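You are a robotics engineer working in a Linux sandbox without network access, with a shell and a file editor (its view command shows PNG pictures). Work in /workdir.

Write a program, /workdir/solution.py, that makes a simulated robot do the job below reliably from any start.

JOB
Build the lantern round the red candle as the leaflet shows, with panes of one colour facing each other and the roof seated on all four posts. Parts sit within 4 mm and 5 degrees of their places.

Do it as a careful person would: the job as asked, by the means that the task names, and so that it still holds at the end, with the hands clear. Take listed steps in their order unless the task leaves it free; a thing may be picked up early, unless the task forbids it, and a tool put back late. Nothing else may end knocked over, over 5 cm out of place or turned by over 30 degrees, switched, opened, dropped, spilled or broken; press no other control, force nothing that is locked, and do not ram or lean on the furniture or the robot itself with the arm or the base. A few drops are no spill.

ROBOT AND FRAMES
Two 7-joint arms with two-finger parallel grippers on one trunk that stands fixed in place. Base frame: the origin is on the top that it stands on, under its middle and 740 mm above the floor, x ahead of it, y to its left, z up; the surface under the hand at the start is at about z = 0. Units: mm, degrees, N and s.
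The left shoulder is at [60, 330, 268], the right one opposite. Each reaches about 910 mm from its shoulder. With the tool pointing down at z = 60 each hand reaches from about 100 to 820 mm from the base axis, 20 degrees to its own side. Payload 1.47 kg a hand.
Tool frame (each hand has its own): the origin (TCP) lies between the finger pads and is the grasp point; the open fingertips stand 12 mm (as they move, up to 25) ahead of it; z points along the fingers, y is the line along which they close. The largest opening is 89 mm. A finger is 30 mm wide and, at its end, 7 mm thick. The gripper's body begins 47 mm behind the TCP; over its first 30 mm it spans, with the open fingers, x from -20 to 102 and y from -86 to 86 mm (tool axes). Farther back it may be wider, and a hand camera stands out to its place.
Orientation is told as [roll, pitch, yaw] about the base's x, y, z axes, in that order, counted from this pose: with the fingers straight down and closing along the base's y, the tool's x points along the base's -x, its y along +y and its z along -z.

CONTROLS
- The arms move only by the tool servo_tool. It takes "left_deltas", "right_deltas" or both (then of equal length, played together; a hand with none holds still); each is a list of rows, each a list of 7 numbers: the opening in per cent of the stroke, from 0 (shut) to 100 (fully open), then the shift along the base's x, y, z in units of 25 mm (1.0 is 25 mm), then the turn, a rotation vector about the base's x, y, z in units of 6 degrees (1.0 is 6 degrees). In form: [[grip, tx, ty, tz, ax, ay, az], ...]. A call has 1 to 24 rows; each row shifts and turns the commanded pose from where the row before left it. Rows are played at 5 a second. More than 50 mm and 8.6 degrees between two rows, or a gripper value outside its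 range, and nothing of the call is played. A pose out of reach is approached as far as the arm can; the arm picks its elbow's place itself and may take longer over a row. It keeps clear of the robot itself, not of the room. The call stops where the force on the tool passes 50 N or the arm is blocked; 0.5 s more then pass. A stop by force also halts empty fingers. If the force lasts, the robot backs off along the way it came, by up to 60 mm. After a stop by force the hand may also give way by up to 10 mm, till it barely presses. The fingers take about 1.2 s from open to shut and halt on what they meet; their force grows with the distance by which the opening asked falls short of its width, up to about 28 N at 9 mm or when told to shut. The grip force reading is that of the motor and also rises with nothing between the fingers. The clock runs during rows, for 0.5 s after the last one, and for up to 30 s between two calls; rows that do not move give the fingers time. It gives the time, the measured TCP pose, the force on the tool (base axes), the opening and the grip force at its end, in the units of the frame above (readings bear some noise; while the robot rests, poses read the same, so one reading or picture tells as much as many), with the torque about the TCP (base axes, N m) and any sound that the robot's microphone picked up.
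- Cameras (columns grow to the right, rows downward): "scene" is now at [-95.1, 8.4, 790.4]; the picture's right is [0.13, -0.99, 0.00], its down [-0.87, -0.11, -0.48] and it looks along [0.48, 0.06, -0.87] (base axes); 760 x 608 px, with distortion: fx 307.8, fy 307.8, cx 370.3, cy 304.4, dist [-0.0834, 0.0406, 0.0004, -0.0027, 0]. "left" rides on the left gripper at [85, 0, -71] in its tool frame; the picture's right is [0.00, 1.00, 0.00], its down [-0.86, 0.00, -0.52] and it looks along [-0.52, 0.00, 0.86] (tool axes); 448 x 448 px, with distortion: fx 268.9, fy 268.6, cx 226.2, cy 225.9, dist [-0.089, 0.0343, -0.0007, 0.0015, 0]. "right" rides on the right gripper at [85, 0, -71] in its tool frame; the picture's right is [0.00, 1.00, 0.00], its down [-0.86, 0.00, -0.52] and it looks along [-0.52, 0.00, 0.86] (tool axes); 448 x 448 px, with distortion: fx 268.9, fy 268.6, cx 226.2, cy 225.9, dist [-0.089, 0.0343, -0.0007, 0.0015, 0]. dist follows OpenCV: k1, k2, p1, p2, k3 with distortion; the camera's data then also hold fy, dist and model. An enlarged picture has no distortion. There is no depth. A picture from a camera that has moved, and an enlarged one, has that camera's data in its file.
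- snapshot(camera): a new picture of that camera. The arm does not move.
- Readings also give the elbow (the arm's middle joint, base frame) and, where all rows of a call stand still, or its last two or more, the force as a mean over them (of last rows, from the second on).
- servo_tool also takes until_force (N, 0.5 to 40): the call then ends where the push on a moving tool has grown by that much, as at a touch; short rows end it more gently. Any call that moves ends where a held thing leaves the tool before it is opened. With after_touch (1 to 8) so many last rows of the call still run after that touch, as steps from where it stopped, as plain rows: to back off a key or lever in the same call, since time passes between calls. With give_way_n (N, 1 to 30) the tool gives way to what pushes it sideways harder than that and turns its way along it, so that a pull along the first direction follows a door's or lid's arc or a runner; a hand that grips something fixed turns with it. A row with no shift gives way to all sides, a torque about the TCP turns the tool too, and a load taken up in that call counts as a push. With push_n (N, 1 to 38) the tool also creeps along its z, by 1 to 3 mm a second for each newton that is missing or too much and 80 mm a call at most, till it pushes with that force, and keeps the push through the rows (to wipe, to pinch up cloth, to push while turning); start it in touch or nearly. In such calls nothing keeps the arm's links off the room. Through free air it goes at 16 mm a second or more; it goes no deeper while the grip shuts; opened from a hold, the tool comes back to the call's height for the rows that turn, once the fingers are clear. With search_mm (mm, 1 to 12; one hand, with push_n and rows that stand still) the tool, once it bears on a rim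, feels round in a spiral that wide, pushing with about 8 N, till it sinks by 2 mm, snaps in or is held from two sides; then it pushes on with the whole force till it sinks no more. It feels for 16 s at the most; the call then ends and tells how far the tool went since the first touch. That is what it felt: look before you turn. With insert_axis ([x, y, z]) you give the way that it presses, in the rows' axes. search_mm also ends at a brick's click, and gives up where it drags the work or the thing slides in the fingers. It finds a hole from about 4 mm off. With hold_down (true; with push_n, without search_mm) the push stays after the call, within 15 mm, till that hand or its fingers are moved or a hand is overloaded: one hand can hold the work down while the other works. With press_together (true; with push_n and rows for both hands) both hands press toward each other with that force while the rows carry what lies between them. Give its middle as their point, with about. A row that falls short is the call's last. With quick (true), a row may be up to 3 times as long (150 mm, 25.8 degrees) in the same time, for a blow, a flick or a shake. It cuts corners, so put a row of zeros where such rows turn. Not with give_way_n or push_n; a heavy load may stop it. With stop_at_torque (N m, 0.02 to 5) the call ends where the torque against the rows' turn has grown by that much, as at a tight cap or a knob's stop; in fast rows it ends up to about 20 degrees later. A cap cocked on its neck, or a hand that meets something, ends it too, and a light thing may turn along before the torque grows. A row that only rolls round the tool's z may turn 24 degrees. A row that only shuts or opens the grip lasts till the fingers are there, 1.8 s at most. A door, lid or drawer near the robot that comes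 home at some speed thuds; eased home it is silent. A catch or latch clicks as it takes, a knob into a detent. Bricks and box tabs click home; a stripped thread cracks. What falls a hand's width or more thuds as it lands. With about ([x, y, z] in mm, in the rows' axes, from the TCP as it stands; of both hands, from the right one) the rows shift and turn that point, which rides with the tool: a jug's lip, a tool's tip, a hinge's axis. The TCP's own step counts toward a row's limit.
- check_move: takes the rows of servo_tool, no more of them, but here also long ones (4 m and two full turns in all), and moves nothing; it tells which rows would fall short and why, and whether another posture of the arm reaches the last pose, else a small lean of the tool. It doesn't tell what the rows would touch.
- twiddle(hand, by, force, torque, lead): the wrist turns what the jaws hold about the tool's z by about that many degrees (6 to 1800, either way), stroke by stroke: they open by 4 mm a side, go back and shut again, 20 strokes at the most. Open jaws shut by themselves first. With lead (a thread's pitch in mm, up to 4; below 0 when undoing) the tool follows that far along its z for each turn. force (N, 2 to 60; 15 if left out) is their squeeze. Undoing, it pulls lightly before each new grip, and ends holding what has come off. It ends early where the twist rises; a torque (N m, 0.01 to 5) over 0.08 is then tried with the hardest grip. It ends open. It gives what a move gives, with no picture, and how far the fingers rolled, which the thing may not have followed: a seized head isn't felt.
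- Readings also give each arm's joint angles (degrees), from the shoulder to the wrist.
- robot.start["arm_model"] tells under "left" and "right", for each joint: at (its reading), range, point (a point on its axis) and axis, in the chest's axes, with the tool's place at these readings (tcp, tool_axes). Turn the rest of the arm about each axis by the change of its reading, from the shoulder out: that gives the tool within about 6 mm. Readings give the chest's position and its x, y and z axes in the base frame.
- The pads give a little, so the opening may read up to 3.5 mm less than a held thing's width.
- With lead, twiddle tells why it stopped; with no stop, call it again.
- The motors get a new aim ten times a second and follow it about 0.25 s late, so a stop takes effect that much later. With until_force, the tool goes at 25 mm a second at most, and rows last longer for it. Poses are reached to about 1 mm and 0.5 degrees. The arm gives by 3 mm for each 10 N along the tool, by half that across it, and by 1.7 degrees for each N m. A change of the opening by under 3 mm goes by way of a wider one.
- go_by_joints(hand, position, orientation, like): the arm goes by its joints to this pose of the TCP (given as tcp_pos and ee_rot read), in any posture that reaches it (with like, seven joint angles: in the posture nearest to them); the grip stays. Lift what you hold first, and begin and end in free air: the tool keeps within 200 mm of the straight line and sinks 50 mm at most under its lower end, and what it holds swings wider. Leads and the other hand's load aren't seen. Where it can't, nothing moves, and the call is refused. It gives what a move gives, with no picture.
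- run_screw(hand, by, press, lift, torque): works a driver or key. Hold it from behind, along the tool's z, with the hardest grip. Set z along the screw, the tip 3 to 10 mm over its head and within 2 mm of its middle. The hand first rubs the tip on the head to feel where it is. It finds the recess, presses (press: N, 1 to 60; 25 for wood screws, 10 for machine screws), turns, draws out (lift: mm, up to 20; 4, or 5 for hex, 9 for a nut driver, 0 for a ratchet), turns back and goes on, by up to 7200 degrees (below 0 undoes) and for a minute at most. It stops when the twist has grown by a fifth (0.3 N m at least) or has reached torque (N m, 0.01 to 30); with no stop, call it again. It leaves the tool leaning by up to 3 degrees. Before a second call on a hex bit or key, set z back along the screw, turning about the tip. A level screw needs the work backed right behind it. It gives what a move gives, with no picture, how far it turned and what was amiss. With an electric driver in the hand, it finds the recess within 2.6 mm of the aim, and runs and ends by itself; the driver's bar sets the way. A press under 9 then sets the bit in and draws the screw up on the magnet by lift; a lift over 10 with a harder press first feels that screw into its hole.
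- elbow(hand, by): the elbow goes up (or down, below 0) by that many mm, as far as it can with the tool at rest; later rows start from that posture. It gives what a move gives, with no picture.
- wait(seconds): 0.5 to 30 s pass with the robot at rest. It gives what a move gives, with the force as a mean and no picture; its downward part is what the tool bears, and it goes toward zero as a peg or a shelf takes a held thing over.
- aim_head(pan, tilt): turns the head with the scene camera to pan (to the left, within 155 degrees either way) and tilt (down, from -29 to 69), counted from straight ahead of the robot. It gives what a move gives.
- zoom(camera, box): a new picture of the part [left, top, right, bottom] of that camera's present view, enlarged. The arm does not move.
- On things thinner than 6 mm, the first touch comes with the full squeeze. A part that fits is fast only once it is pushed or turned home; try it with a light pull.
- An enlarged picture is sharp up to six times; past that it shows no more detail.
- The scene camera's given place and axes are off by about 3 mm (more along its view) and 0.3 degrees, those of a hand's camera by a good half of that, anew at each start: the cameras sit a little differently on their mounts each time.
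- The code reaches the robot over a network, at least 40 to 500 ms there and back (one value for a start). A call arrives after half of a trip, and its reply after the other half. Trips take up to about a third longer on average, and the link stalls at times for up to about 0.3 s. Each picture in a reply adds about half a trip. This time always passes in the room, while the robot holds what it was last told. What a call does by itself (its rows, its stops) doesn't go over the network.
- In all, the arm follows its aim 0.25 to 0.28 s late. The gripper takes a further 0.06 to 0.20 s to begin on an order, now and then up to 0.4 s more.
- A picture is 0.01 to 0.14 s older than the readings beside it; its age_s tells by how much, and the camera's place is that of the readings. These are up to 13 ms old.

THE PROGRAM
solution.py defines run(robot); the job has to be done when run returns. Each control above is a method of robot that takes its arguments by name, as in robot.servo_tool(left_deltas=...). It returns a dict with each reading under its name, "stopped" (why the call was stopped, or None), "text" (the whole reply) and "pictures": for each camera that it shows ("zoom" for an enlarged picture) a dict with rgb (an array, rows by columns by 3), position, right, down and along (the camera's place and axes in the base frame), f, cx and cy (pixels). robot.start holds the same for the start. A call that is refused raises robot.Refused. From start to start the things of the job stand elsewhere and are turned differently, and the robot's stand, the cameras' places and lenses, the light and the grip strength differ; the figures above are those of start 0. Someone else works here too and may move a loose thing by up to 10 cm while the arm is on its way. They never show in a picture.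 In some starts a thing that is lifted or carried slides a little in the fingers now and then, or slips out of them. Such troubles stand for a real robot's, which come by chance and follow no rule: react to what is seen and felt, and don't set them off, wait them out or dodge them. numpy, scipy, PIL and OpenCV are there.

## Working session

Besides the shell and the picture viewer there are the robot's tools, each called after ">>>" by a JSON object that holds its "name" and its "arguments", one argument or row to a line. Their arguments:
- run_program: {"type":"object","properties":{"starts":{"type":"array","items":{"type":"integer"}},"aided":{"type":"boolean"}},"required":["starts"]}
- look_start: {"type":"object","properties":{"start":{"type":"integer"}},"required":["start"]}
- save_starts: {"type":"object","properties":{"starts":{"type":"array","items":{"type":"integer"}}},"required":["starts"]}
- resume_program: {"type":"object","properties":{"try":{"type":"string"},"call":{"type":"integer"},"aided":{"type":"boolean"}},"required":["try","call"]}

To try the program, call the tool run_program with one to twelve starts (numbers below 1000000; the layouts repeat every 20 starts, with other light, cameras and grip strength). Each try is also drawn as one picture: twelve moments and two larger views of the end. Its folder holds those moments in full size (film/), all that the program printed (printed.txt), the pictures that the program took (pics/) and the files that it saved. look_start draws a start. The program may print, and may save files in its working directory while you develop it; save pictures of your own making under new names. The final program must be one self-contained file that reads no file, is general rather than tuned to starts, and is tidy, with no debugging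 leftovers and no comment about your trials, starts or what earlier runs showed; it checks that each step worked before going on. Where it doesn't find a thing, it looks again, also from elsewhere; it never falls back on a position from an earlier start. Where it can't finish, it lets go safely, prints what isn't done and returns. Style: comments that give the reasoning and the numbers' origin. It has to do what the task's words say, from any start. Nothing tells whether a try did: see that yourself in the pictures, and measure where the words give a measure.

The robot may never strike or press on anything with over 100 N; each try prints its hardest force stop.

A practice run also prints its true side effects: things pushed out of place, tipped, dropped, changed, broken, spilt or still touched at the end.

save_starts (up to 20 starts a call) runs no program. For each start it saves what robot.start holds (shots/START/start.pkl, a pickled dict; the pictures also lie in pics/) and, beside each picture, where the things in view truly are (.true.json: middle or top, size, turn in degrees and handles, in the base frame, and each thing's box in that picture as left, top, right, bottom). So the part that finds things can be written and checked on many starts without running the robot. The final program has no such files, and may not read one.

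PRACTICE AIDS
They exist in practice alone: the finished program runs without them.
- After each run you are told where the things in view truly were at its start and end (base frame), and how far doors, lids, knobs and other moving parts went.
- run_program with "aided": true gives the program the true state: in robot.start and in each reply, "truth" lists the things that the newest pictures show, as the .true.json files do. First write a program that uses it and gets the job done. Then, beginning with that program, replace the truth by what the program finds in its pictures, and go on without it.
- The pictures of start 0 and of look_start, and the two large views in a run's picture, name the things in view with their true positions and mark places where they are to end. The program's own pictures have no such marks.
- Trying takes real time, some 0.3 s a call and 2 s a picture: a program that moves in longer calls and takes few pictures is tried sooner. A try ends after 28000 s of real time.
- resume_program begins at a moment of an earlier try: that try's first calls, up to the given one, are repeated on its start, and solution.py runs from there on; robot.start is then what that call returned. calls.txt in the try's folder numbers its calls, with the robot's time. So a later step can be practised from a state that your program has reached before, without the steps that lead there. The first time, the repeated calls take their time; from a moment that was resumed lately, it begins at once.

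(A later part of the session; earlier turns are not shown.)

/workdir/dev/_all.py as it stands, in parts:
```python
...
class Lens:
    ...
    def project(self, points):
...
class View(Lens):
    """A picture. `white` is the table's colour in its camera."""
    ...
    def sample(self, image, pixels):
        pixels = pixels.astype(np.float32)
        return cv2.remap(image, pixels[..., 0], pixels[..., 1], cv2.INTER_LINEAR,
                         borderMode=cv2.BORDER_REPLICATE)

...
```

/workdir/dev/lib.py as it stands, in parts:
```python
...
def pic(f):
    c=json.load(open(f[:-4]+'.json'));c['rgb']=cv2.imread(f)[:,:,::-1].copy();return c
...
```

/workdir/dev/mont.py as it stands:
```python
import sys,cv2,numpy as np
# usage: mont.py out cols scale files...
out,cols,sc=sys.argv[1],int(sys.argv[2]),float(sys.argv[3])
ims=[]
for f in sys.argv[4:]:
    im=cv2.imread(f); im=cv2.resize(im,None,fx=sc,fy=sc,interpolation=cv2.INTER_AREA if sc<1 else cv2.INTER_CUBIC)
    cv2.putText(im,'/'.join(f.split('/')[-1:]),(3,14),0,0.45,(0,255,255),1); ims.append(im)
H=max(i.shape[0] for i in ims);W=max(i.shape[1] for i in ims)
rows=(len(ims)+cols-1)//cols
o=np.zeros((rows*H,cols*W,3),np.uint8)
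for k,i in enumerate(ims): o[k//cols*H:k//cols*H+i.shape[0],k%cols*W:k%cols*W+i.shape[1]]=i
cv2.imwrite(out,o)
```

```bash
cd /workdir/runs; echo 14; grep -m1 -B12 -A14 Trouble 017_start14/log.txt | cut -c1-190; echo 17; head -50 017_start17/log.txt | cut -c1-190 | tail -42
```

```text
14
[179   276] >> fetch_post
[182   280]   fit refresh post block s0.84 n172 d [-0.32 -0.36 -0.    0.   -0.    0.34] at [339.6 277.8  -0. ] 111.8
[183   280]   fit sight_post post s0.86 n159 d [ 0.09 -0.18 -0.01 -0.1  -0.13  0.27] at [309.  354.6 158. ] 112.1
[184   280]   plan left [309. 355. 142.] 202
[187   287]   fit sight_post post s0.86 n77 d [-0.16  0.09 -0.21 -0.01 -0.04 -0.46] at [309.  354.4 157.8] 111.6
[189   288]   fit sight_post post s0.84 n74 d [-0.28  0.2  -0.21  0.02  0.11 -0.4 ] at [308.9 354.2 157.8] 111.7
[193   298] >> install
[197   308]   fit refresh foot s0.85 n156 d [ 0.74  0.67 -0.   -0.    0.    0.08] at [162.8   3.1   0. ] 23.6
[200   318]   felt [ 0.23  0.   16.16]
[202   318]   fit check_hold post s0.71 n126 d [-0.44  0.6   0.02 -0.98  0.03  0.  ] at [ 99.   27.8 180.1] -66.0
[202   318]   hold [ 0.82  0.44 16.18  0.03  0.98  0.  ] w 18.1
[203   318]   fit refresh foot s0.40 n156 d [-0.23 -0.78  0.   -0.    0.   -0.13] at [162.9   2.3   0. ] 23.5
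Trouble: the foot isn't where it was.
[203   318] >> back_off
[204   323] >> install
[209   332]   fit recognise foot s0.75 n209 d [ 2.28 -0.88 -4.3  -0.2   0.4  -0.95] at [164.4   0.2  -4.3] 23.6
[213   347]   fit refresh foot s0.87 n164 d [-0.52  3.26 -0.    0.    0.    0.1 ] at [162.6   3.   -0. ] 23.7
[216   357]   felt [ 0.82  0.44 16.37]
[218   357]   fit check_hold post s0.73 n132 d [ 0.15 -0.33 -0.05  0.36  0.06 -0.09] at [101.3  29.6 180.6] -66.5
[218   357]   hold [ 0.49  0.29 16.33  0.09  0.62 -0.09] w 18.1
[219   357]   fit refresh foot s0.39 n165 d [-0.07 -0.52 -0.    0.   -0.   -0.1 ] at [162.8   2.5  -0. ] 23.5
Trouble: the foot isn't where it was.
[219   357] >> back_off
[220   363] >> install
[225   372]   fit recognise foot s0.77 n209 d [ 1.47 -2.06 -3.91 -0.13  0.38  0.57] at [164.1   0.1  -3.9] 23.6
[229   386]   fit refresh foot s0.85 n162 d [-0.11  2.97 -0.    0.    0.    0.05] at [162.8   2.8  -0. ] 23.6
[232   396]   felt [ 0.49  0.29 16.25]
17
[ 16    26]   chk right : row 1 (row 1: the arm would meet the other arm; short by 121.0 mm and 0.0 degrees; no clear posture reaches the last pose from here; it does 
[ 17    26]   chk right : row 1 (row 1: the arm would meet the other arm; short by 121.0 mm and 0.0 degrees; no clear posture reaches the last pose from here; it does 
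[ 18    26]   chk right : row 1 (row 1: the arm would meet the other arm; short by 116.0 mm and 79.0 degrees; another posture of the arm reaches the last pose)
[ 19    26]   chk right : row 1 (row 1: the arm would meet the other arm; short by 116.0 mm and 79.0 degrees; another posture of the arm reaches the last pose)
[ 20    26]   chk right : row 1 (row 1: the arm would meet the other arm; short by 116.0 mm and 79.0 degrees; another posture of the arm reaches the last pose)
[ 21    26]   chk right : row 1 (row 1: the arm would meet the other arm; short by 52.0 mm and 82.0 degrees; no clear posture reaches the last pose from here)
[ 22    26]   chk right : row 1 (row 1: the arm would meet the other arm; short by 52.0 mm and 82.0 degrees; no clear posture reaches the last pose from here)
[ 23    26]   chk right : row 1 (row 1: the arm would meet the other arm; short by 52.0 mm and 82.0 degrees; no clear posture reaches the last pose from here)
[ 24    26]   chk right : row 1, 2 (row 1: the arm would meet the other arm; short by 38.0 mm and 82.0 degrees; no clear posture reaches the last pose from here)
[ 25    26]   chk right : row 1, 2 (row 1: the arm would meet the other arm; short by 38.0 mm and 82.0 degrees; no clear posture reaches the last pose from here)
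[ 26    26]   chk right : row 1, 2 (row 1: the arm would meet the other arm; short by 38.0 mm and 82.0 degrees; no clear posture reaches the last pose from here)
[ 27    26]   chk right : row 1, 2 (row 1: the arm would meet the other arm; short by 57.0 mm and 81.0 degrees; another posture of the arm reaches the last pose)
[ 28    26]   chk right : row 1, 2 (row 1: the arm would meet the other arm; short by 57.0 mm and 81.0 degrees; another posture of the arm reaches the last pose)
[ 29    26]   chk right : row 1, 2 (row 1: the arm would meet the other arm; short by 57.0 mm and 81.0 degrees; another posture of the arm reaches the last pose)
[ 35    40]   fit calibrate foot s0.97 n305 d [ 1.26 -2.4  -2.3   0.09  0.01  0.07] at [ 84.3 148.2  -2.3] 66.3
[ 35    40]   fit calibrate foot s0.97 n305 d [-0.    0.   -0.01  0.03  0.01 -0.  ] at [ 84.3 148.2  -2.3] 66.3
[ 38    42]   fit calibrate foot s0.99 n305 d [-0.17  0.52 -2.03 -0.14  0.07 -0.03] at [ 83.7 148.2  -2. ] 66.3
[ 38    42]   fit calibrate foot s0.99 n305 d [ 0.01 -0.02 -0.04 -0.05 -0.   -0.01] at [ 83.8 148.2  -2.1] 66.3
[ 41    46]   fit calibrate foot s1.00 n260 d [ 0.75  2.44 -1.93 -0.01 -0.15 -0.  ] at [ 81.8 149.9  -1.9] 66.3
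[ 41    46]   fit calibrate foot s1.00 n260 d [ 0.02 -0.   -0.03  0.   -0.05  0.  ] at [ 81.8 149.9  -2. ] 66.3
[ 44    49]   fit calibrate foot s0.96 n344 d [ 0.25  0.31 -2.26 -0.01  0.07  0.05] at [ 81.7 150.3  -2.3] 66.3
[ 44    49]   fit calibrate foot s0.96 n344 d [ 0.    0.   -0.01  0.01  0.01  0.  ] at [ 81.7 150.3  -2.3] 66.3
[ 47    53]   fit calibrate foot s1.00 n260 d [-2.58  0.85 -2.18 -0.    0.04 -0.01] at [ 79.9 148.2  -2.2] 66.3
[ 47    53]   fit calibrate foot s1.00 n260 d [-0.01 -0.   -0.03 -0.    0.03  0.  ] at [ 79.8 148.2  -2.2] 66.3
[ 50    55]   fit calibrate foot s0.99 n305 d [-0.33  0.24 -2.12 -0.02  0.02  0.  ] at [ 79.5 148.   -2.1] 66.3
[ 50    55]   fit calibrate foot s0.99 n305 d [-0.    0.   -0.01  0.    0.01  0.  ] at [ 79.5 148.   -2.1] 66.3
[ 50    55] CAL 6 [ 0.18 -0.43 -2.85  0.06 -0.04  0.15] [ 81.85 147.94   0.  ] 66.15 misfit 1.5
[ 50    55] >> fetch_loose
[ 53    61]   chk right : row 8 (row 8: the arm would meet the other arm; short by 152.0 mm and 0.0 degrees; another posture of the arm reaches the last pose)
[ 54    61]   chk right : row 10 (row 10: the arm would meet the other arm; short by 153.0 mm and 0.0 degrees; another posture of the arm reaches the last pose)
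[ 55    61]   chk right : row 9 (row 9: the arm would meet the other arm; short by 152.0 mm and 0.0 degrees; another posture of the arm reaches the last pose)
[ 60    67]   fit calibrate foot s0.92 n305 d [0.14 0.16 0.73 0.22 0.03 0.08] at [ 81.8 148.1   0.7] 66.2
[ 60    67]   fit calibrate foot s0.92 n305 d [-0.    0.01  0.04  0.15  0.03 -0.01] at [ 81.7 148.1   0.8] 66.2
[ 63    70]   fit calibrate foot s0.98 n305 d [-0.24 -0.2   0.56  0.27 -0.05  0.04] at [ 81.8 147.8   0.6] 66.3
[ 63    70]   fit calibrate foot s0.99 n305 d [-0.01  0.01  0.03  0.06 -0.    0.01] at [ 81.8 147.8   0.6] 66.3
[ 66    73]   fit calibrate foot s1.00 n260 d [ 0.63 -0.88  0.91 -0.03 -0.09 -0.01] at [ 82.9 148.1   0.9] 66.2
[ 66    73]   fit calibrate foot s1.00 n260 d [ 0.01 -0.01  0.02 -0.02 -0.03 -0.  ] at [ 82.9 148.1   0.9] 66.2
[ 69    76]   fit calibrate foot s0.41 n344 d [ 0.37 -0.31  0.24 -0.09 -0.12 -0.02] at [ 83.3 148.3   0.2] 66.2
[ 69    76]   fit calibrate foot s0.41 n344 d [ 0.02 -0.01 -0.04 -0.24 -0.12  0.05] at [ 83.3 148.3   0.2] 66.3
Trouble: the foot isn't where it was.
[ 69    76] >> back_off
[ 69    76] >> fetch_loose
```

```bash
cd /workdir/runs && python3 ../dev/mont.py /workdir/dev/a.png 4 1 017_start15/fit_221* 017_start15/pics/338_zoom.png 017_start14/fit_203* 017_start17/fit_069_*; grep -m3 -B2 "Trouble" 017_start1/log.txt | cut -c1-150;  python3 ../dev/mont.py /workdir/dev/b.png 4 1 $(grep -B1 Trouble 017_start1/log.txt | grep fit | head -4 | sed 's/^\[ *\([0-9]*\).*/\1/' | while read n; do ls 017_start1/fit_${n}_*; done); python3 -c "
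import cv2,numpy as np
a,b=[cv2.imread('/workdir/dev/%s.png'%k) for k in 'ab']
w=max(a.shape[1],b.shape[1]); f=lambda x:np.pad(x,((0,0),(0,w-x.shape[1]),(0,0)))
cv2.imwrite('/workdir/dev/a.png',cv2.resize(np.vstack([f(a),f(b)]),None,fx=1800/w,fy=1800/w,interpolation=cv2.INTER_AREA))"
```

```text
[281   408] >> fetch_pane
[284   412]   fit refresh pane block s0.46 n164 d [ 0.97  1.23  0.    0.   -0.    0.18] at [ 434.  -325.4    0. ] 95.4
Trouble: the pane block isn't where it was.
--
[335   475]   fit refresh pane block s0.76 n164 d [-0.14  0.4   0.    0.    0.   -0.  ] at [ 434.6 -324.1    0. ] 95.3
[337   476]   fit refresh pane block s0.50 n164 d [ 0.16  0.84 -0.   -0.    0.   -0.1 ] at [ 433.8 -324.     0. ] 95.2
Trouble: the pane block isn't where it was.
--
[388   548]   fit refresh foot s0.76 n139 d [-0.35 -0.14 -0.    0.   -0.   -0.12] at [236.6 -69.1   0. ] 56.1
[389   548]   fit measure_post post s0.30 n137 d [ 1.16 -0.12  0.   -0.07  0.27 -0.46] at [ 250.4 -134.8  158. ] 55.6
Trouble: a post isn't standing in its socket.
```

View /workdir/dev/a.png

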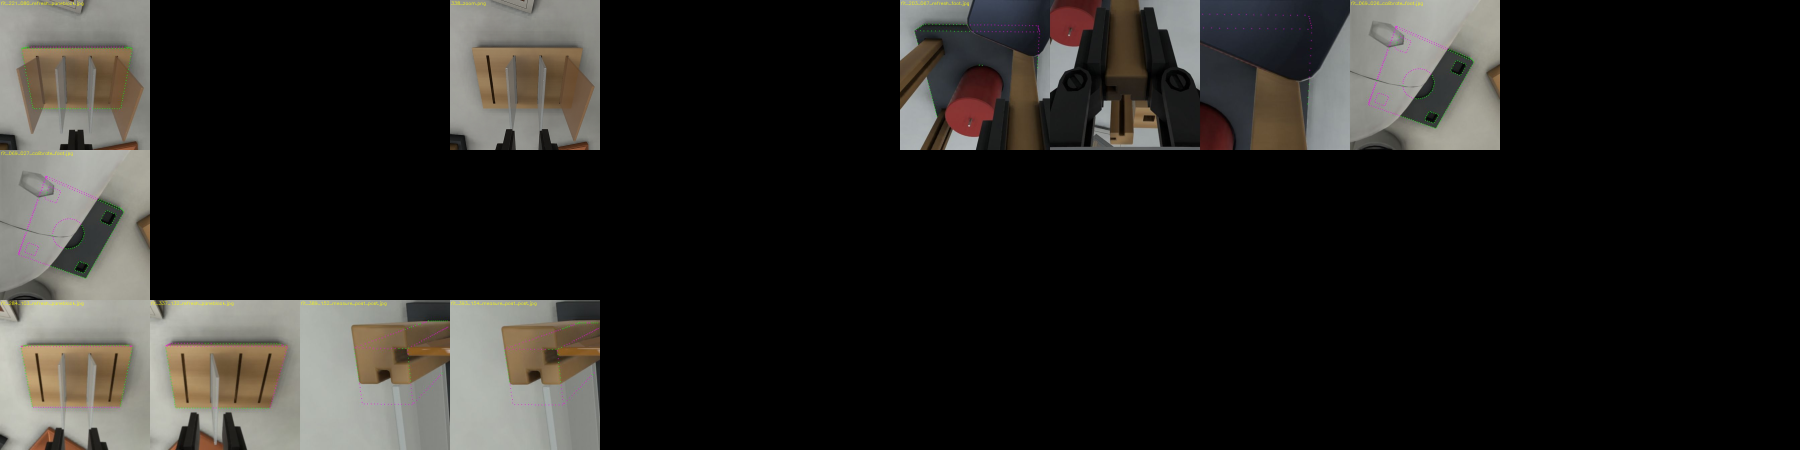

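```bash
cd /workdir/runs && python3 ../dev/mont.py /workdir/dev/a.png 3 1.3 017_start15/pics/338_zoom.png 017_start15/pics/339_zoom.png 017_start1/fit_389_* 017_start1/fit_388_* 017_start1/fit_284_* 017_start1/fit_337_*; awk '/>> install/{n++} n>=8' 017_start1/log.txt | grep -v genexpr | cut -c1-170 | head -56
```

```text
[303   430] >> install
[307   437]   fit refresh foot s0.78 n152 d [-0.27 -0.46  0.    0.    0.    0.03] at [236.6 -68.7   0. ] 56.2
[310   444]   felt [-0.41  0.    5.05]
[312   444]   fit check_hold pane s0.96 n104 d [-0.88 -1.28 -0.13 -0.04 -0.4  -0.05] at [275.9 -94.2 285.2] -124.3
[312   444]   hold [-1.29 -1.28  4.92 -0.04 -0.4  -0.05] w 2.9
[313   444]   fit refresh foot s0.85 n207 d [-0.06 -0.11  0.    0.    0.    0.01] at [236.6 -68.8   0. ] 56.2
[314   444]   fit measure_post post s0.85 n60 d [-0.37  0.15 -0.18  0.05  0.18 -0.09] at [ 249.4 -135.6  157.8] 56.1
[315   444]   fit measure_post post s0.96 n132 d [-0.2  -0.69  0.21  0.42 -0.04 -0.  ] at [303.8 -55.2 158.2] 146.2
[318   451]   enter True [ 0.77 -0.22 -4.85] F [-0.3  0.1 -0.9]
[320   454]   enter True [-0.88 -0.21 -4.84] F [-0.2  0.7 -0.8]
[324   465]   set_down True [-0.94 -0.34 -0.57] F [ 0.1 -1.2 -0.4]
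[324   465]   let go pane top at [277.15 -94.13 143.43] on foot [  1.51 -47.77 143.43] tilt 0.2 F [ 0.1 -1.2 -0.4]
[327   469]   fit verify pane s1.00 n34 d [ 0.    0.09  0.12 -0.    0.   -0.03] at [276.4 -95.5 144.1] 56.1
[327   469] >> fetch_pane
[330   472]   fit refresh pane block s0.74 n164 d [ 1.05  0.07  0.    0.   -0.    0.01] at [ 435.  -323.9    0. ] 95.3
[331   472]   panes {2: 'frosted'}
[332   472]   plan right [ 433. -302.  122.] -175
[335   475]   fit refresh pane block s0.76 n164 d [-0.14  0.4   0.    0.    0.   -0.  ] at [ 434.6 -324.1    0. ] 95.3
[337   476]   fit refresh pane block s0.50 n164 d [ 0.16  0.84 -0.   -0.    0.   -0.1 ] at [ 433.8 -324.     0. ] 95.2
Trouble: the pane block isn't where it was.
[337   476] >> back_off
[338   478] >> fetch_pane
[342   481]   fit recognise pane block s0.99 n192 d [2.32 6.07 0.74 0.06 0.06 0.51] at [ 431.  -324.4    0.7] 95.0
[345   484]   fit refresh pane block s0.75 n164 d [-0.23 -3.92  0.    0.   -0.    0.24] at [ 434.9 -324.2    0. ] 95.3
[346   484]   panes {2: 'frosted'}
[347   484]   plan right [ 433. -302.  122.] -175
[350   487]   fit refresh pane block s0.75 n164 d [0.08 0.03 0.   0.   0.   0.04] at [ 434.8 -324.2    0. ] 95.3
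[352   488]   fit refresh pane block s0.77 n164 d [ 0.2  -0.34  0.    0.    0.    0.02] at [ 435.2 -323.9    0. ] 95.3
[356   497] >> install
[360   504]   fit refresh foot s0.80 n154 d [ 0.22  0.05  0.   -0.    0.    0.02] at [236.7 -68.6   0. ] 56.2
[363   511]   felt [-0.37  0.    5.78]
[365   511]   fit check_hold pane s0.94 n102 d [-1.29 -1.05 -0.41 -0.12  0.62  0.  ] at [197.4 -40.2 284.2] -123.7
[365   511]   hold [-1.67 -1.05  5.37 -0.12  0.62  0.  ] w 2.7
[366   511]   fit refresh foot s0.89 n209 d [-0.13 -0.07 -0.   -0.   -0.   -0.02] at [236.7 -68.7   0. ] 56.2
[367   511]   fit measure_post post s0.94 n132 d [-0.45 -0.12  0.14 -0.02 -0.35  0.02] at [223.7  -1.7 158.1] -123.8
[368   511]   fit measure_post post s0.96 n54 d [ 0.12 -0.39 -0.09 -0.16  0.02  0.35] at [170.  -82.3 157.9] -33.5
[371   517]   miss [-0.84 -1.4 ] z -0.28 aim [0. 0.]
[374   521]   enter True [ 1.18  0.43 -4.58] F [-0.5  0.  -0.7]
[376   524]   enter True [-0.49  0.14 -4.44] F [ 0.5 -0.8 -1.4]
[380   535]   set_down True [-0.44 -0.05 -0.05] F [-0.8  0.1  1.2]
[380   535]   let go pane top at [196.97 -41.37 143.95] on foot [  0.63  48.22 143.95] tilt 0.1 F [-0.8  0.1  1.2]
[383   538]   fit verify pane s1.00 n34 d [-0.    0.09  0.13  0.    0.01  0.2 ] at [196.9 -42.1 144.1] -123.6
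[383   538] >> inspect
[388   548]   fit refresh foot s0.76 n139 d [-0.35 -0.14 -0.    0.   -0.   -0.12] at [236.6 -69.1   0. ] 56.1
[389   548]   fit measure_post post s0.30 n137 d [ 1.16 -0.12  0.   -0.07  0.27 -0.46] at [ 250.4 -134.8  158. ] 55.6
Trouble: a post isn't standing in its socket.
[389   548] >> back_off
[389   548] >> inspect
[392   550]   fit refresh foot s0.76 n139 d [-0.13 -0.04  0.    0.   -0.   -0.03] at [236.6 -69.2   0. ] 56.0
[393   550]   fit measure_post post s0.28 n137 d [ 1.26 -0.11  0.01  0.07 -0.28 -0.34] at [ 250.3 -134.9  158. ] 55.7
Trouble: a post isn't standing in its socket.
[393   550] >> back_off
[393   550] >> inspect
[396   551]   fit refresh foot s0.77 n136 d [ 0.04  0.29  0.    0.   -0.    0.04] at [236.3 -69.    0. ] 56.1
[397   551]   fit measure_post post s0.27 n140 d [ 1.11 -0.11 -0.   -0.2   0.23 -0.47] at [ 250.1 -134.8  158. ] 55.6
Trouble: a post isn't standing in its socket.
```

View /workdir/dev/a.png

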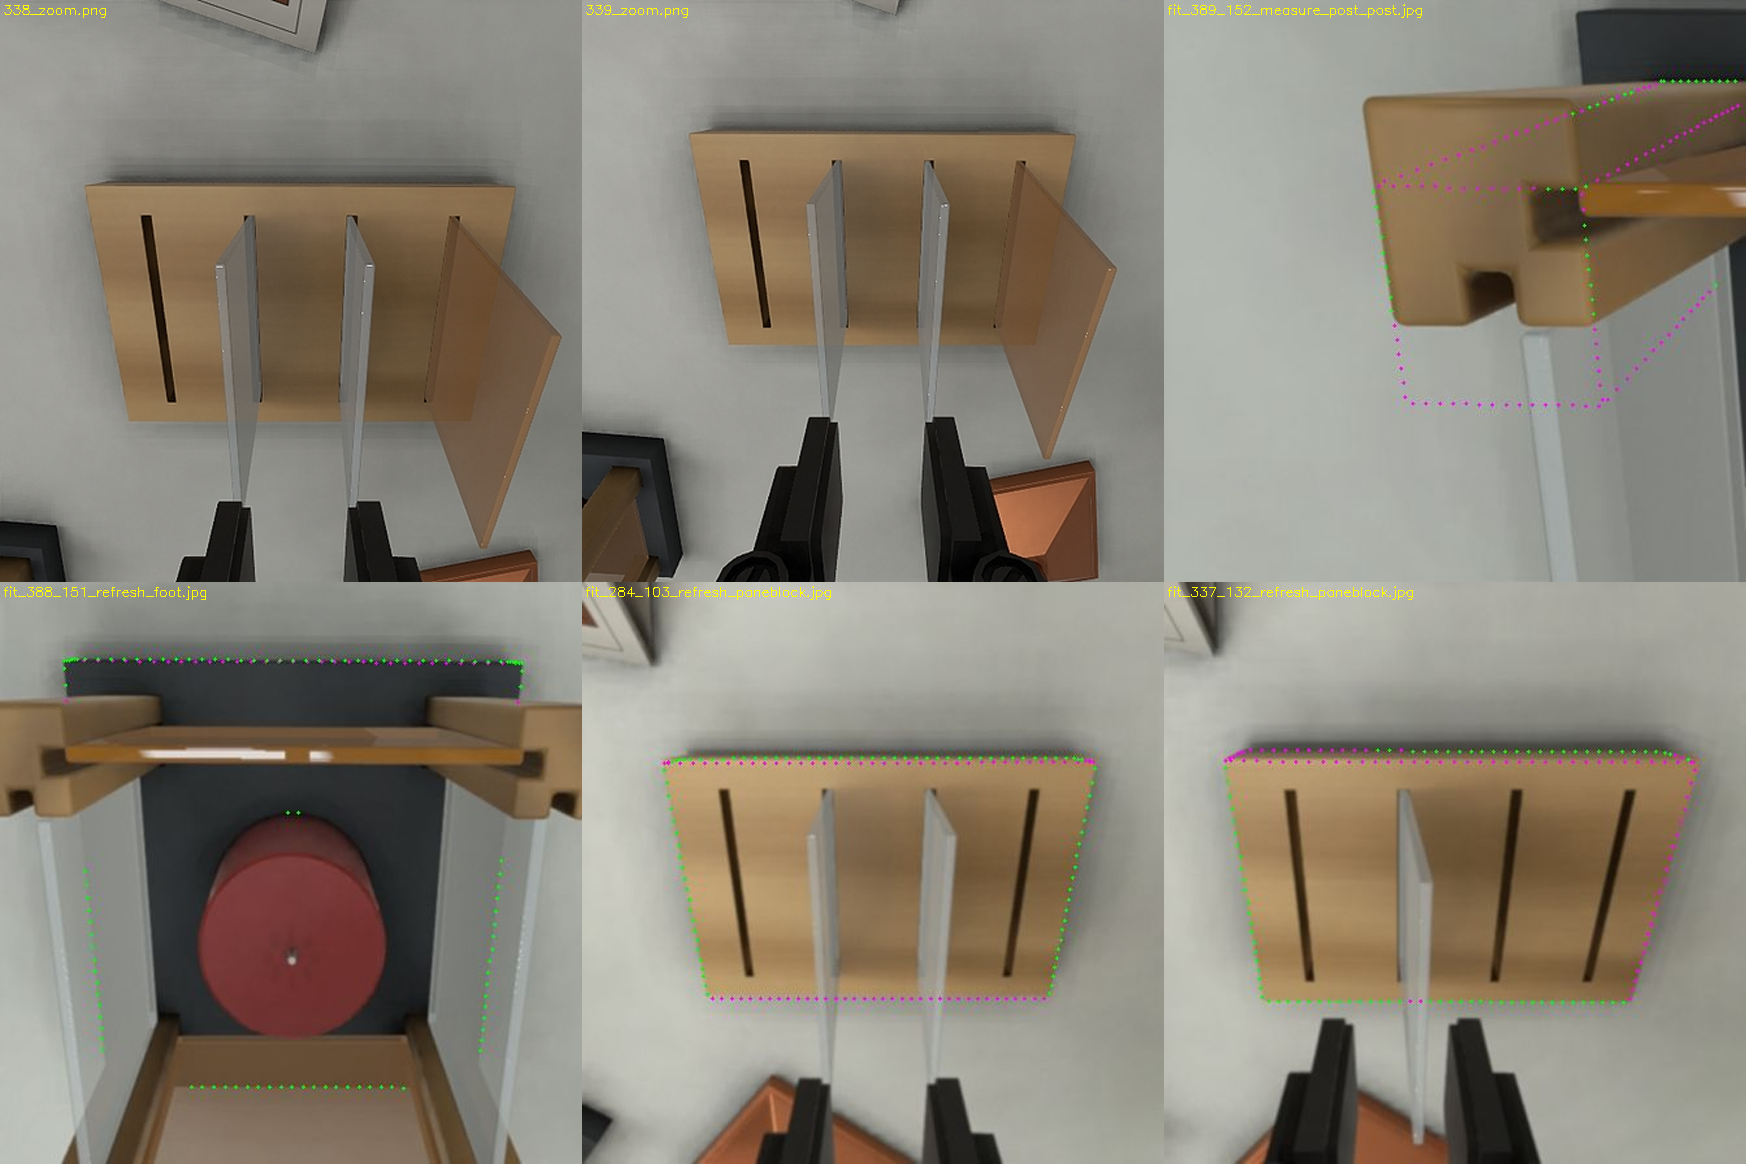

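```bash
cd /workdir/runs && awk '/\[30[5-9]|\[3[1-8][0-9]/' 017_start3/log.txt | grep -v genexpr | cut -c1-160 | head -48; awk '/\[26[3-9]|\[2[7-8][0-9]/' 017_start12/log.txt | grep -v genexpr | cut -c1-160; for s in 0 3 5 12 18; do awk '/>> inspect/{f=1} f' 017_start$s/log.txt | grep -E "check_hold|hold |enter|set_down|verify|felt|refresh foot|plan" | cut -c1-150; done | head -30
```

```text
[  8     7]   fit recognise post block s0.89 n192 d [-0.85 -3.2  -7.27 -0.05 -0.22 -0.64] at [386.4 386.6  -7.3] 109.4
[ 79   120]   fit refresh post block s0.95 n172 d [-1.12 -1.88  0.   -0.   -0.   -0.07] at [388.5 386.1   0. ] 109.3
[113   169]   fit refresh post block s0.97 n116 d [-0.14  0.07 -0.    0.   -0.   -0.01] at [388.5 386.   -0. ] 109.3
[133   198]   fit check_hold post s0.85 n125 d [ 0.44 -0.59  0.03 -0.04  0.08 -0.15] at [364.5  95.4 180.6] -1.3
[141   213]   let go post top at [363.97  94.65 158.16] on foot [-47.96 -48.1  158.16] tilt 0.3 F [-0.2  0.2  1. ]
[144   216]   fit verify post s0.94 n114 d [-0.36 -0.8   0.69 -0.05  0.05 -0.05] at [363.5  94.  158.7] -1.7
[147   220]   fit refresh post block s0.89 n89 d [ 0.17 -0.17 -0.    0.   -0.    0.02] at [388.6 386.2  -0. ] 109.3
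[148   220]   fit sight_post post s0.87 n180 d [-0.2   0.1   0.24 -0.02 -0.23 -0.77] at [379.5 411.9 158.2] 108.5
[149   220]   plan left [379. 412. 142.] 109
[152   222]   fit sight_post post s0.84 n80 d [-0.11 -0.11 -0.28 -0.18 -0.33  0.54] at [379.6 412.1 158. ] -160.9
[154   224]   fit sight_post post s0.85 n76 d [-0.2  -0.3  -0.34 -0.01 -0.33  0.64] at [379.6 412.3 157.9] -160.8
[166   248]   fit check_hold post s0.95 n124 d [ 0.42 -0.07  0.03 -0.59 -0.11 -0.08] at [367.2 187.7 181.9] -91.8
[172   259]   let go post top at [366.79 190.29 157.88] on foot [-47.91  47.81 157.88] tilt 0.1 F [0.3 0.8 0.9]
[175   263]   fit verify post s0.95 n114 d [ 0.   -0.74 -0.21  0.05 -0.07 -0.24] at [366.  190.5 157.8] -91.9
[178   266]   fit refresh post block s0.99 n159 d [-0.81  0.27  0.    0.    0.   -0.05] at [388.6 385.3  -0. ] 109.2
[179   266]   fit sight_post post s0.88 n180 d [ 0.16 -0.31 -0.02  0.24  0.   -0.74] at [361.7 463.5 158. ] 108.5
[180   266]   plan left [362. 463. 142.] 289
[183   271]   fit sight_post post s0.84 n78 d [ 0.24  0.19 -0.14 -0.12  0.14  0.67] at [361.4 463.7 157.8] 109.2
[185   272]   fit sight_post post s0.90 n74 d [ 0.53 -0.07 -0.18 -0.2   0.37  0.66] at [361.6 464.  157.8] 109.2
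[233   348]   fit measure_post post s0.94 n55 d [-1.13 -0.13 -0.04 -0.04  0.08 -0.02] at [362.3  93.5 158. ] -1.5
[273   410]   fit measure_post post s0.97 n57 d [ 0.11 -0.44 -0.05 -0.16 -0.13 -0.15] at [365.7 190.3 157.9] -91.8
[305   463]   fit refresh foot s0.79 n151 d [ 0.14 -0.78  0.   -0.   -0.    0.15] at [412.8 140.3   0. ] -1.5
[308   470]   felt [-0.26  0.    6.28]
[310   470]   fit check_hold pane s0.74 n155 d [-0.02 -0.08 -0.39  0.06  1.04 -0.42] at [364.  141.9 285.5] -92.1
[310   470]   hold [-0.28 -0.08  5.89  0.06  1.04 -0.42] w 2.9
[311   470]   fit refresh foot s0.88 n204 d [-0.05 -0.27 -0.    0.   -0.   -0.01] at [412.8 140.    0. ] -1.5
[312   470]   fit measure_post post s0.92 n132 d [ 0.13 -0.37 -0.11  0.03 -0.17  0.03] at [365.7 189.1 157.9] -91.5
[313   470]   fit measure_post post s0.98 n53 d [-2.9  -1.05 -0.07 -0.16 -1.08 -0.17] at [360.6  92.3 157.9] -1.7
[316   478]   enter True [-0.88 -0.46 -4.56] F [ 0.2 -0.2 -1. ]
[318   480]   miss [ 0.51 -0.04] z -1.07 aim [0. 0.]
[321   484]   miss [-0.13  0.62] z -1.07 aim [-0.2  0.4]
[324   488]   miss [-0.45 -0.7 ] z -0.77 aim [-0.2 -0.7]
[327   492]   miss [-0.5  0.2] z -0.77 aim [-0.5  0.2]
[330   495]   miss [ 1.07 -1.1 ] z -0.66 aim [ 0.3 -1.3]
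[333   499]   miss [0.46 2.56] z -0.87 aim [0.2 1.4]
[336   503]   miss [0.69 0.27] z -0.67 aim [0.2 1.3]
[339   506]   miss [0.83 1.28] z -0.87 aim [0.  1.4]
[340   507]   enter False [0.44 1.36 1.74] F [ 0.4  0.1 -0.4]
[344   518]   felt [-0.28 -0.08 14.31]
[346   518]   fit check_hold pane s0.76 n114 d [-1.07  0.4  -0.66  0.06 -1.46 -0.1 ] at [366.9 152.9 287. ] -93.1
[346   518]   hold [-1.36  0.32 13.66  0.11 -0.42 -0.52] w 2.9
[347   518]   fit refresh foot s0.99 n163 d [ 0.11  0.09 -0.    0.   -0.    0.01] at [412.9 140.1   0. ] -1.5
[348   518]   fit measure_post post s0.85 n86 d [-0.   -0.19  0.    0.07 -0.11 -0.16] at [366.  189.3 158. ] -91.7
[349   518]   fit measure_post post s0.98 n55 d [-0.34 -0.57 -0.1  -0.08 -0.07 -0.11] at [363.3  92.8 157.9] -1.6
[352   524]   miss [ 0.   -0.44] z 0.52 aim [0. 0.]
[355   528]   enter True [-0.63  0.96 -5.02] F [ 0.5  0.1 -0.8]
[357   531]   enter True [-0.09  0.41 -4.29] F [ 0.5 -0.3 -0.3]
[366   551]   set_down False [-0.53 -0.2   9.2 ] F [ 0.6  3.9 -1.9]
[264   390]   fit check_hold pane s0.86 n111 d [-0.81  0.01 -0.16 -0.02 -0.57  0.26] at [419.7   0.8 283.5] 169.4
[264   390]   hold [-1.    0.01  6.31 -0.02 -0.57  0.26] w 2.8
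[265   390]   fit refresh foot s0.85 n207 d [ 0.04 -0.18 -0.   -0.    0.    0.02] at [410.1 -46.6   0. ] 79.1
[266   390]   fit measure_post post s0.93 n132 d [ 0.64  0.13  0.13 -0.02  0.01 -0.16] at [465.7  -8.6 158.1] 168.9
[267   390]   fit measure_post post s0.96 n53 d [ 0.34 -1.19  0.03 -0.04  0.01 -0.16] at [370.8   9.5 158. ] -101.1
[270   397]   enter True [ 0.69 -0.16 -3.81] F [ 0.7  0.1 -1.3]
[272   399]   miss [ 0.37 -0.69] z 0.33 aim [0. 0.]
[275   403]   miss [-0.75  0.55] z -2.76 aim [0.  0.3]
[278   408]   miss [ 0.14 -0.44] z 0.43 aim [0.1 0. ]
[281   412]   enter True [ 0.14 -0.4  -5.06] F [-0.5 -0.4 -0.7]
[285   424]   set_down True [0.37 0.25 0.22] F [-0.1 -1.5  1. ]
[285   424]   let go pane top at [417.93   1.05 144.22] on foot [ 48.32   1.35 144.22] tilt 0.4 F [-0.1 -1.5  1. ]
[288   427]   fit verify pane s0.99 n38 d [ 0.   -0.14  0.03 -0.12 -0.01 -0.33] at [419.2   0.6 144. ] 168.7
[288   427] >> fetch_pane
[359   501]   fit refresh foot s0.77 n141 d [-0.64  0.52 -0.   -0.    0.    0.18] at [403.5  61.5   0. ] 44.3
[364   501]   plan left [ 188. -221.   66.] 86
[378   524]   fit refresh foot s0.61 n84 d [ 0.48  0.17 -0.   -0.   -0.    0.02] at [403.7  62.    0. ] 44.3
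[381   531]   felt [-0.6   0.   -1.09]
[382   531]   fit check_hold roof s0.68 n219 d [ 0.44  0.15 -0.23 -0.36 -0.96  0.33] at [404.2  62.5 229.5] 44.4
[382   531]   fit check_hold roof s0.62 n219 d [ 3.91  0.13 -0.1  -0.4  -1.19  0.08] at [403.8  62.1 229.6] 44.1
[382   531]   fit check_hold roof s0.67 n220 d [-3.01  0.1  -0.37 -0.29 -0.54  0.51] at [404.6  62.8 229.3] 44.5
[382   531]   fit check_hold roof s0.69 n219 d [ 0.3   0.15 -0.22 -0.34  2.91  0.45] at [404.1  62.5 229.5] 44.5
[382   531]   fit check_hold roof s0.63 n219 d [ 3.76  0.14 -0.28 -0.41  2.73  0.09] at [403.7  62.1 229.7] 44.1
[382   531]   fit check_hold roof s0.68 n219 d [-3.35  0.16 -0.05 -0.32  3.23  0.48] at [404.4  62.7 229.4] 44.5
[382   531]   fit check_hold roof s0.66 n220 d [ 1.04  0.1  -0.32 -0.32 -4.57  0.48] at [404.6  62.8 229.4] 44.5
[382   531]   fit check_hold roof s0.62 n219 d [ 4.03  0.13  0.11 -0.4  -5.13  0.08] at [403.8  62.1 229.6] 44.1
[382   531]   fit check_hold roof s0.69 n220 d [-3.75  0.14 -0.61 -0.36 -4.3   0.51] at [404.   62.3 229.4] 44.6
[382   531]   fit check_hold roof s0.66 n219 d [ 0.    0.12 -0.13 -0.32  6.66  0.55] at [404.   62.3 229.5] 44.6
[382   531]   fit check_hold roof s0.53 n216 d [ 0.71  0.07  1.3  -0.02  3.47  0.62] at [401.5  59.8 231.1] 44.6
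[382   531]   fit check_hold roof s0.54 n217 d [-2.73  0.05 -1.25 -0.65  4.38  2.06] at [405.1  63.2 228. ] 46.0
[382   531]   fit check_hold roof s0.51 n216 d [ 3.19 -0.12 -0.59 -0.18 -3.08  3.23] at [406.1  64.  228.8] 47.3
[382   531]   fit check_hold roof s0.38 n216 d [ 1.61 -0.37  0.85 -0.75 -0.14  4.76] at [402.5  60.1 230.4] 48.9
[382   531]   fit check_hold roof s0.53 n215 d [ 0.3   0.18 -1.54 -0.19 -3.18  3.21] at [406.7  65.  228.2] 47.3
[382   531]   hold [-0.16  0.15 -1.32 -0.36 -0.96  0.37] w 28.0
[383   531]   fit refresh foot s0.64 n168 d [-0.07  0.14 -0.   -0.    0.    0.03] at [403.6  62.1   0. ] 44.4
[386   538]   enter True [ 0.78  1.21 -5.62] F [ 0.1 -0.8 -2.4]
[387   540]   set_down True [-0.37  0.34 -1.32] F [-0.1 -0.3 -2.3]
[390   543]   fit verify roof s0.77 n233 d [-0.62  0.4  -2.    0.11  0.15  0.14] at [402.8  61.9 213. ] 44.5
[437   671]   fit refresh foot s0.88 n146 d [-0.22  0.87  0.   -0.   -0.   -0.12] at [412.8 140.7   0. ] -1.5
[442   671]   plan left [191.   4.  66.] 119
[456   694]   fit refresh foot s0.62 n84 d [ 0.27  0.04 -0.   -0.   -0.   -0.02] at [413.1 140.7   0. ] -1.5
[459   702]   felt [ 0.03  0.   -0.78]
[460   702]   fit check_hold roof s0.71 n211 d [ 1.01  0.45  0.25 -0.13  0.2   0.02] at [413.4 141.1 229.4] -1.6
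[460   702]   hold [ 0.49 -1.01 -0.53  0.2   0.13  0.12] w 28.0
```

```bash
cd /workdir/runs && awk '/^\[366/{f=1} f' 017_start3/log.txt | grep -v genexpr | cut -c1-160 | head -22; python3 ../dev/mont.py /workdir/dev/a.png 3 1 017_start3/fit_313_* 017_start3/fit_349_* 017_start0/fit_378_* $(ls 017_start0/fit_382_* | head -1) 017_start0/fit_390* 017_start14/pics/$(ls 017_start14/pics | grep zoom.png | sort -n | tail -1)
```

```text
[366   551]   set_down False [-0.53 -0.2   9.2 ] F [ 0.6  3.9 -1.9]
Trouble: the pane met nothing where it should have.
[370   564] >> back_off
[371   566] >> install
[374   568]   fit refresh foot s0.79 n151 d [-0.1  -0.09  0.   -0.   -0.    0.11] at [412.8 140.    0. ] -1.4
[377   575]   felt [-1.36  0.32  6.06]
[379   575]   fit check_hold pane s0.94 n103 d [-0.5  -0.72  0.49 -0.32 -1.   -0.08] at [363.7 142.7 285.2] -91.7
[379   575]   hold [-1.88 -0.39  6.54 -0.22 -1.41 -0.6 ] w 2.9
[380   575]   fit refresh foot s0.86 n205 d [-0.1  -0.06  0.    0.   -0.   -0.03] at [412.7 140.    0. ] -1.4
[381   575]   fit measure_post post s0.96 n132 d [-0.06 -0.01 -0.03  0.03 -0.22 -0.27] at [365.9 189.2 158. ] -91.7
[382   575]   fit measure_post post s0.92 n50 d [-0.18 -0.79 -0.09 -0.1  -0.06 -0.68] at [363.3  92.4 157.9] -2.1
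[385   582]   enter True [-0.24  0.21 -3.72] F [-0.1 -0.6 -0.8]
[387   585]   enter True [-0.36  0.53 -4.15] F [-0.8  0.  -0.2]
[391   596]   set_down True [ 0.48 -0.44  1.28] F [ 0.3 -0.2 -0.4]
[391   596]   let go pane top at [364.41 140.74 145.28] on foot [-48.26  -0.4  145.28] tilt 0.2 F [ 0.3 -0.2 -0.4]
[394   600]   fit verify pane s0.79 n34 d [-0.   -0.02  0.22 -0.   -0.01  0.14] at [364.7 141.1 144.2] -91.3
[394   600] >> fetch_pane
[397   605]   fit refresh pane block s0.92 n164 d [-0.64  0.28  0.    0.    0.   -0.03] at [ 450.1 -175.4    0. ] 88.8
[398   605]   panes {2: 'frosted'}
[399   605]   plan right [ 451. -153.  122.] -181
[403   613]   fit refresh pane block s0.78 n164 d [ 0.01  0.2   0.   -0.    0.    0.02] at [ 449.9 -175.4    0. ] 88.9
[405   614]   fit refresh pane block s0.81 n164 d [-0.04 -0.41  0.   -0.    0.   -0.01] at [ 450.3 -175.4    0. ] 88.8
```

View /workdir/dev/a.png

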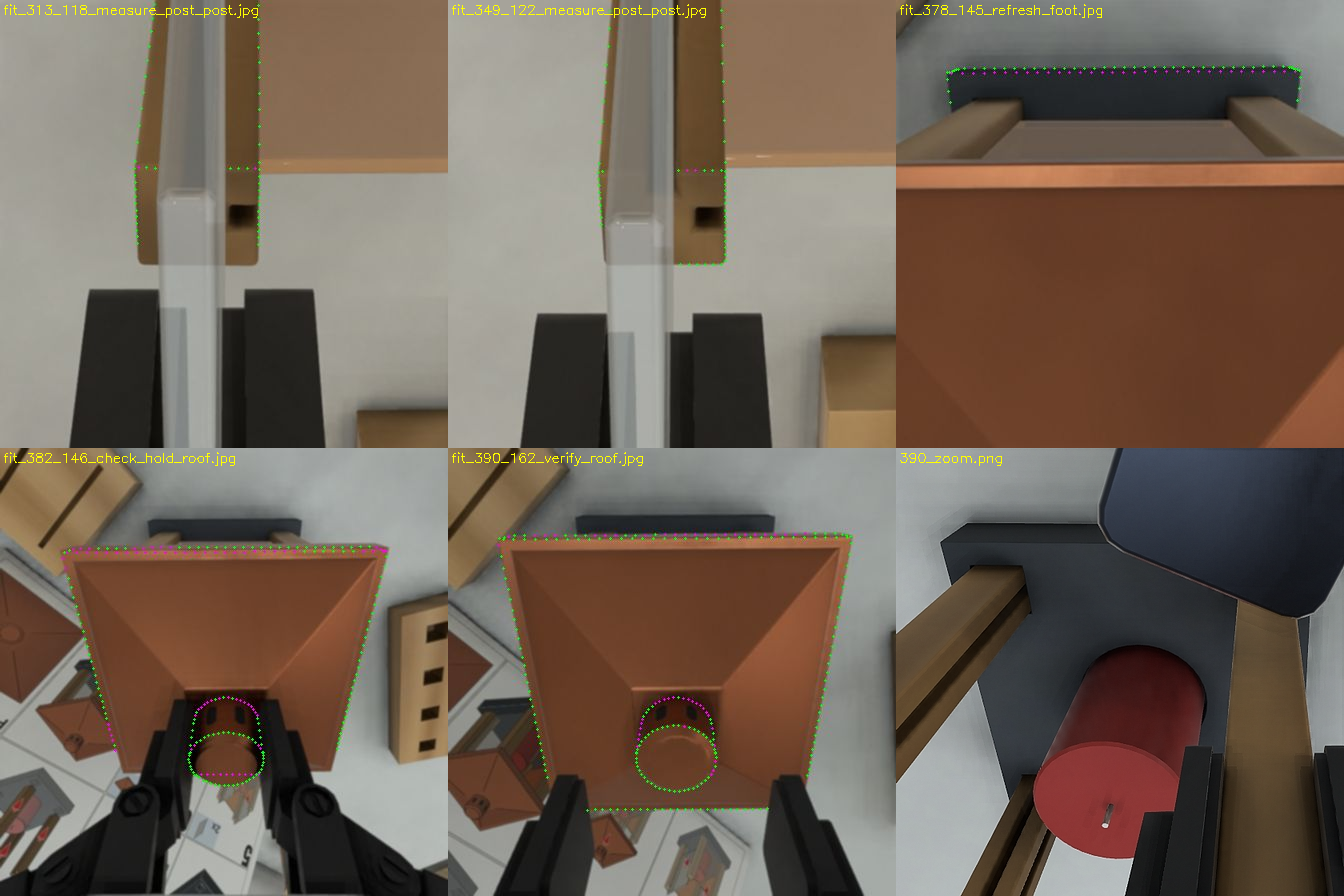

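```bash
cd /workdir/runs && awk '/>> fetch_loose/{n++} n==1' 017_start19/log.txt | grep -E "left|aim_head" | cut -c1-170 | awk 'NR%5==1 || /aim_head/' | head -24; python3 ../dev/mont.py /workdir/dev/a.png 3 0.8 017_start19/film/00_* 017_start19/film/0[58]_* 017_start17/film/00_* 017_start17/film/05_* 017_start4/film/05_*
```

```text
[ 51    58]   chk left : row 3, 4, 5, 6, 7 (row 3: the arm would meet the robot's body; short by 68.0 mm and 45.0 degrees; another posture of the arm reaches the last 
[ 56    58]   chk left : row 2, 3, 4, 5, 6, 7, 8 (row 2: the arm would meet the robot's body; short by 37.0 mm and 20.0 degrees; another posture of the arm reaches the
[ 61    58]   chk left : row 3, 4, 5, 6 (row 3: the arm would meet the robot's body; short by 40.0 mm and 15.0 degrees; another posture of the arm reaches the last pos
[ 66    58]   chk left : row 2, 3, 4, 5 (row 2: the arm would meet the robot's body; short by 101.0 mm and 20.0 degrees; another posture of the arm reaches the last po
[ 71    58]   chk left : row 2, 3, 4, 5, 6 (row 2: the arm would meet the robot's body; short by 15.0 mm and 2.0 degrees; another posture of the arm reaches the last p
[100    65] >> aim_head
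[104    70]   chk left : row 5, 6, 7, 8 (row 5: the arm would meet the robot's body; short by 127.0 mm and 35.0 degrees; another posture of the arm reaches the last po
[109    70]   chk left : row 5, 6, 7, 8 (row 5: the arm would meet the robot's body; short by 99.0 mm and 21.0 degrees; another posture of the arm reaches the last pos
[114    70]   chk left : row 5, 6, 7, 8 (row 5: the arm would meet the robot's body; short by 47.0 mm and 8.0 degrees; another posture of the arm reaches the last pose
[119    70]   chk left : row 5, 6, 7, 8 (row 5: the arm would meet the robot's body; short by 87.0 mm and 7.0 degrees; another posture of the arm reaches the last pose
[124    70]   chk left : row 5, 6, 7, 8 (row 5: the arm would meet the robot's body; short by 91.0 mm and 4.0 degrees; another posture of the arm reaches the last pose
[153    74] >> aim_head
[157    79]   chk left : row 5, 6, 7, 8 (row 5: the arm would meet the robot's body; short by 127.0 mm and 35.0 degrees; another posture of the arm reaches the last po
[162    79]   chk left : row 5, 6, 7, 8 (row 5: the arm would meet the robot's body; short by 100.0 mm and 21.0 degrees; another posture of the arm reaches the last po
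[167    79]   chk left : row 5, 6, 7, 8 (row 5: the arm would meet the robot's body; short by 47.0 mm and 8.0 degrees; another posture of the arm reaches the last pose
[172    79]   chk left : row 5, 6, 7, 8 (row 5: the arm would meet the robot's body; short by 89.0 mm and 7.0 degrees; another posture of the arm reaches the last pose
[177    79]   chk left : row 5, 6, 7, 8 (row 5: the arm would meet the robot's body; short by 93.0 mm and 4.0 degrees; another posture of the arm reaches the last pose
```

View /workdir/dev/a.png

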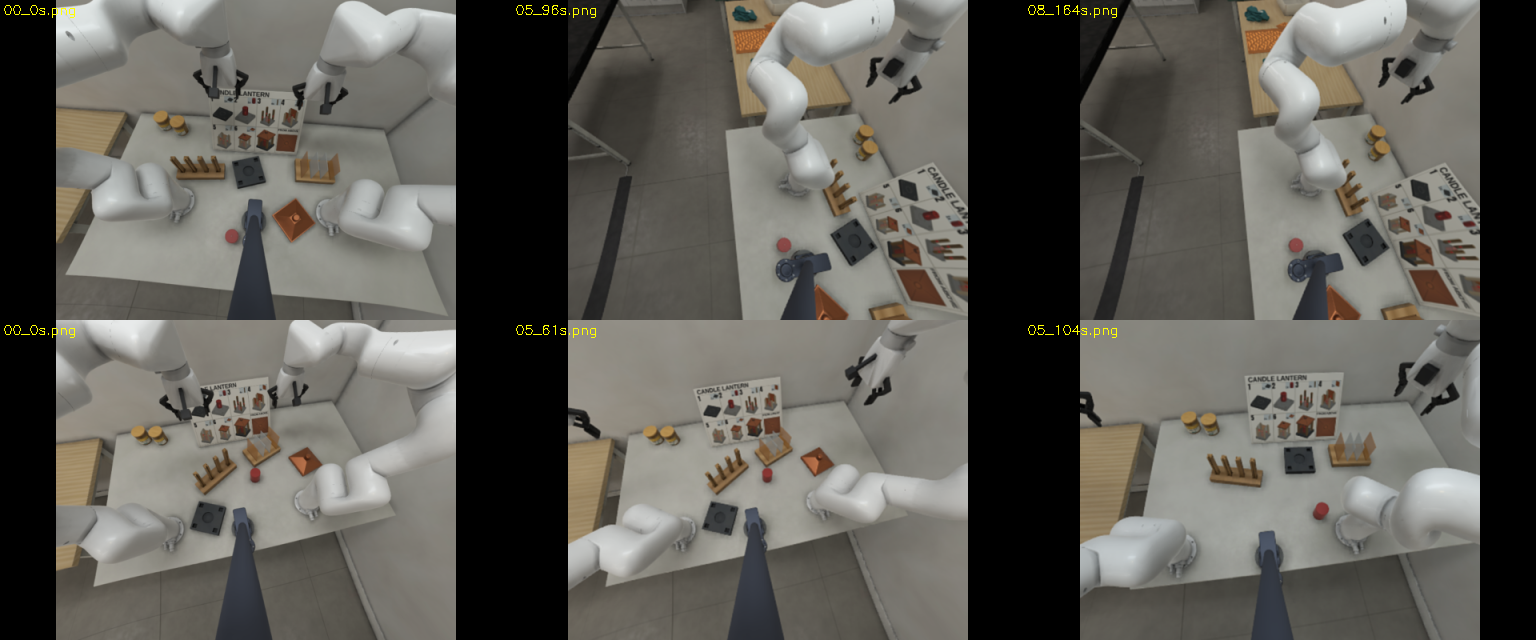

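```bash
cd /workdir/dev && cat > t6.py <<'EOF'
from lib import *
ims=[]
for s in (3,4,19,10):
    v=View(pic(f'/workdir/shots/{s}/pics/000_scene.png'))
    ys,xs=np.meshgrid(np.arange(1000,-1000,-4.),np.arange(900,-500,-4.))
    P=np.stack([xs,ys,0*xs],-1)
    im=np.ascontiguousarray(v.sample(v.rgb,v.project(P)).clip(0,255).astype(np.uint8)[:,:,::-1])
    im=cv2.resize(im,None,fx=1.7,fy=1.7)
    for y in range(-800,801,200): 
        c=int((1000-y)/4*1.7); cv2.line(im,(c,0),(c,999),(0,255,0),1); cv2.putText(im,str(y),(c+2,12),0,.4,(0,0,255))
    for x in range(-400,801,200):
        r=int((900-x)/4*1.7); cv2.line(im,(0,r),(999,r),(0,255,0),1); cv2.putText(im,str(x),(2,r-2),0,.4,(0,0,255))
    ims.append(im)
cv2.imwrite('a.png',np.vstack([np.hstack(ims[:2]),np.hstack(ims[2:])]))
EOF
python3 t6.py
```

```text
(no output)
```

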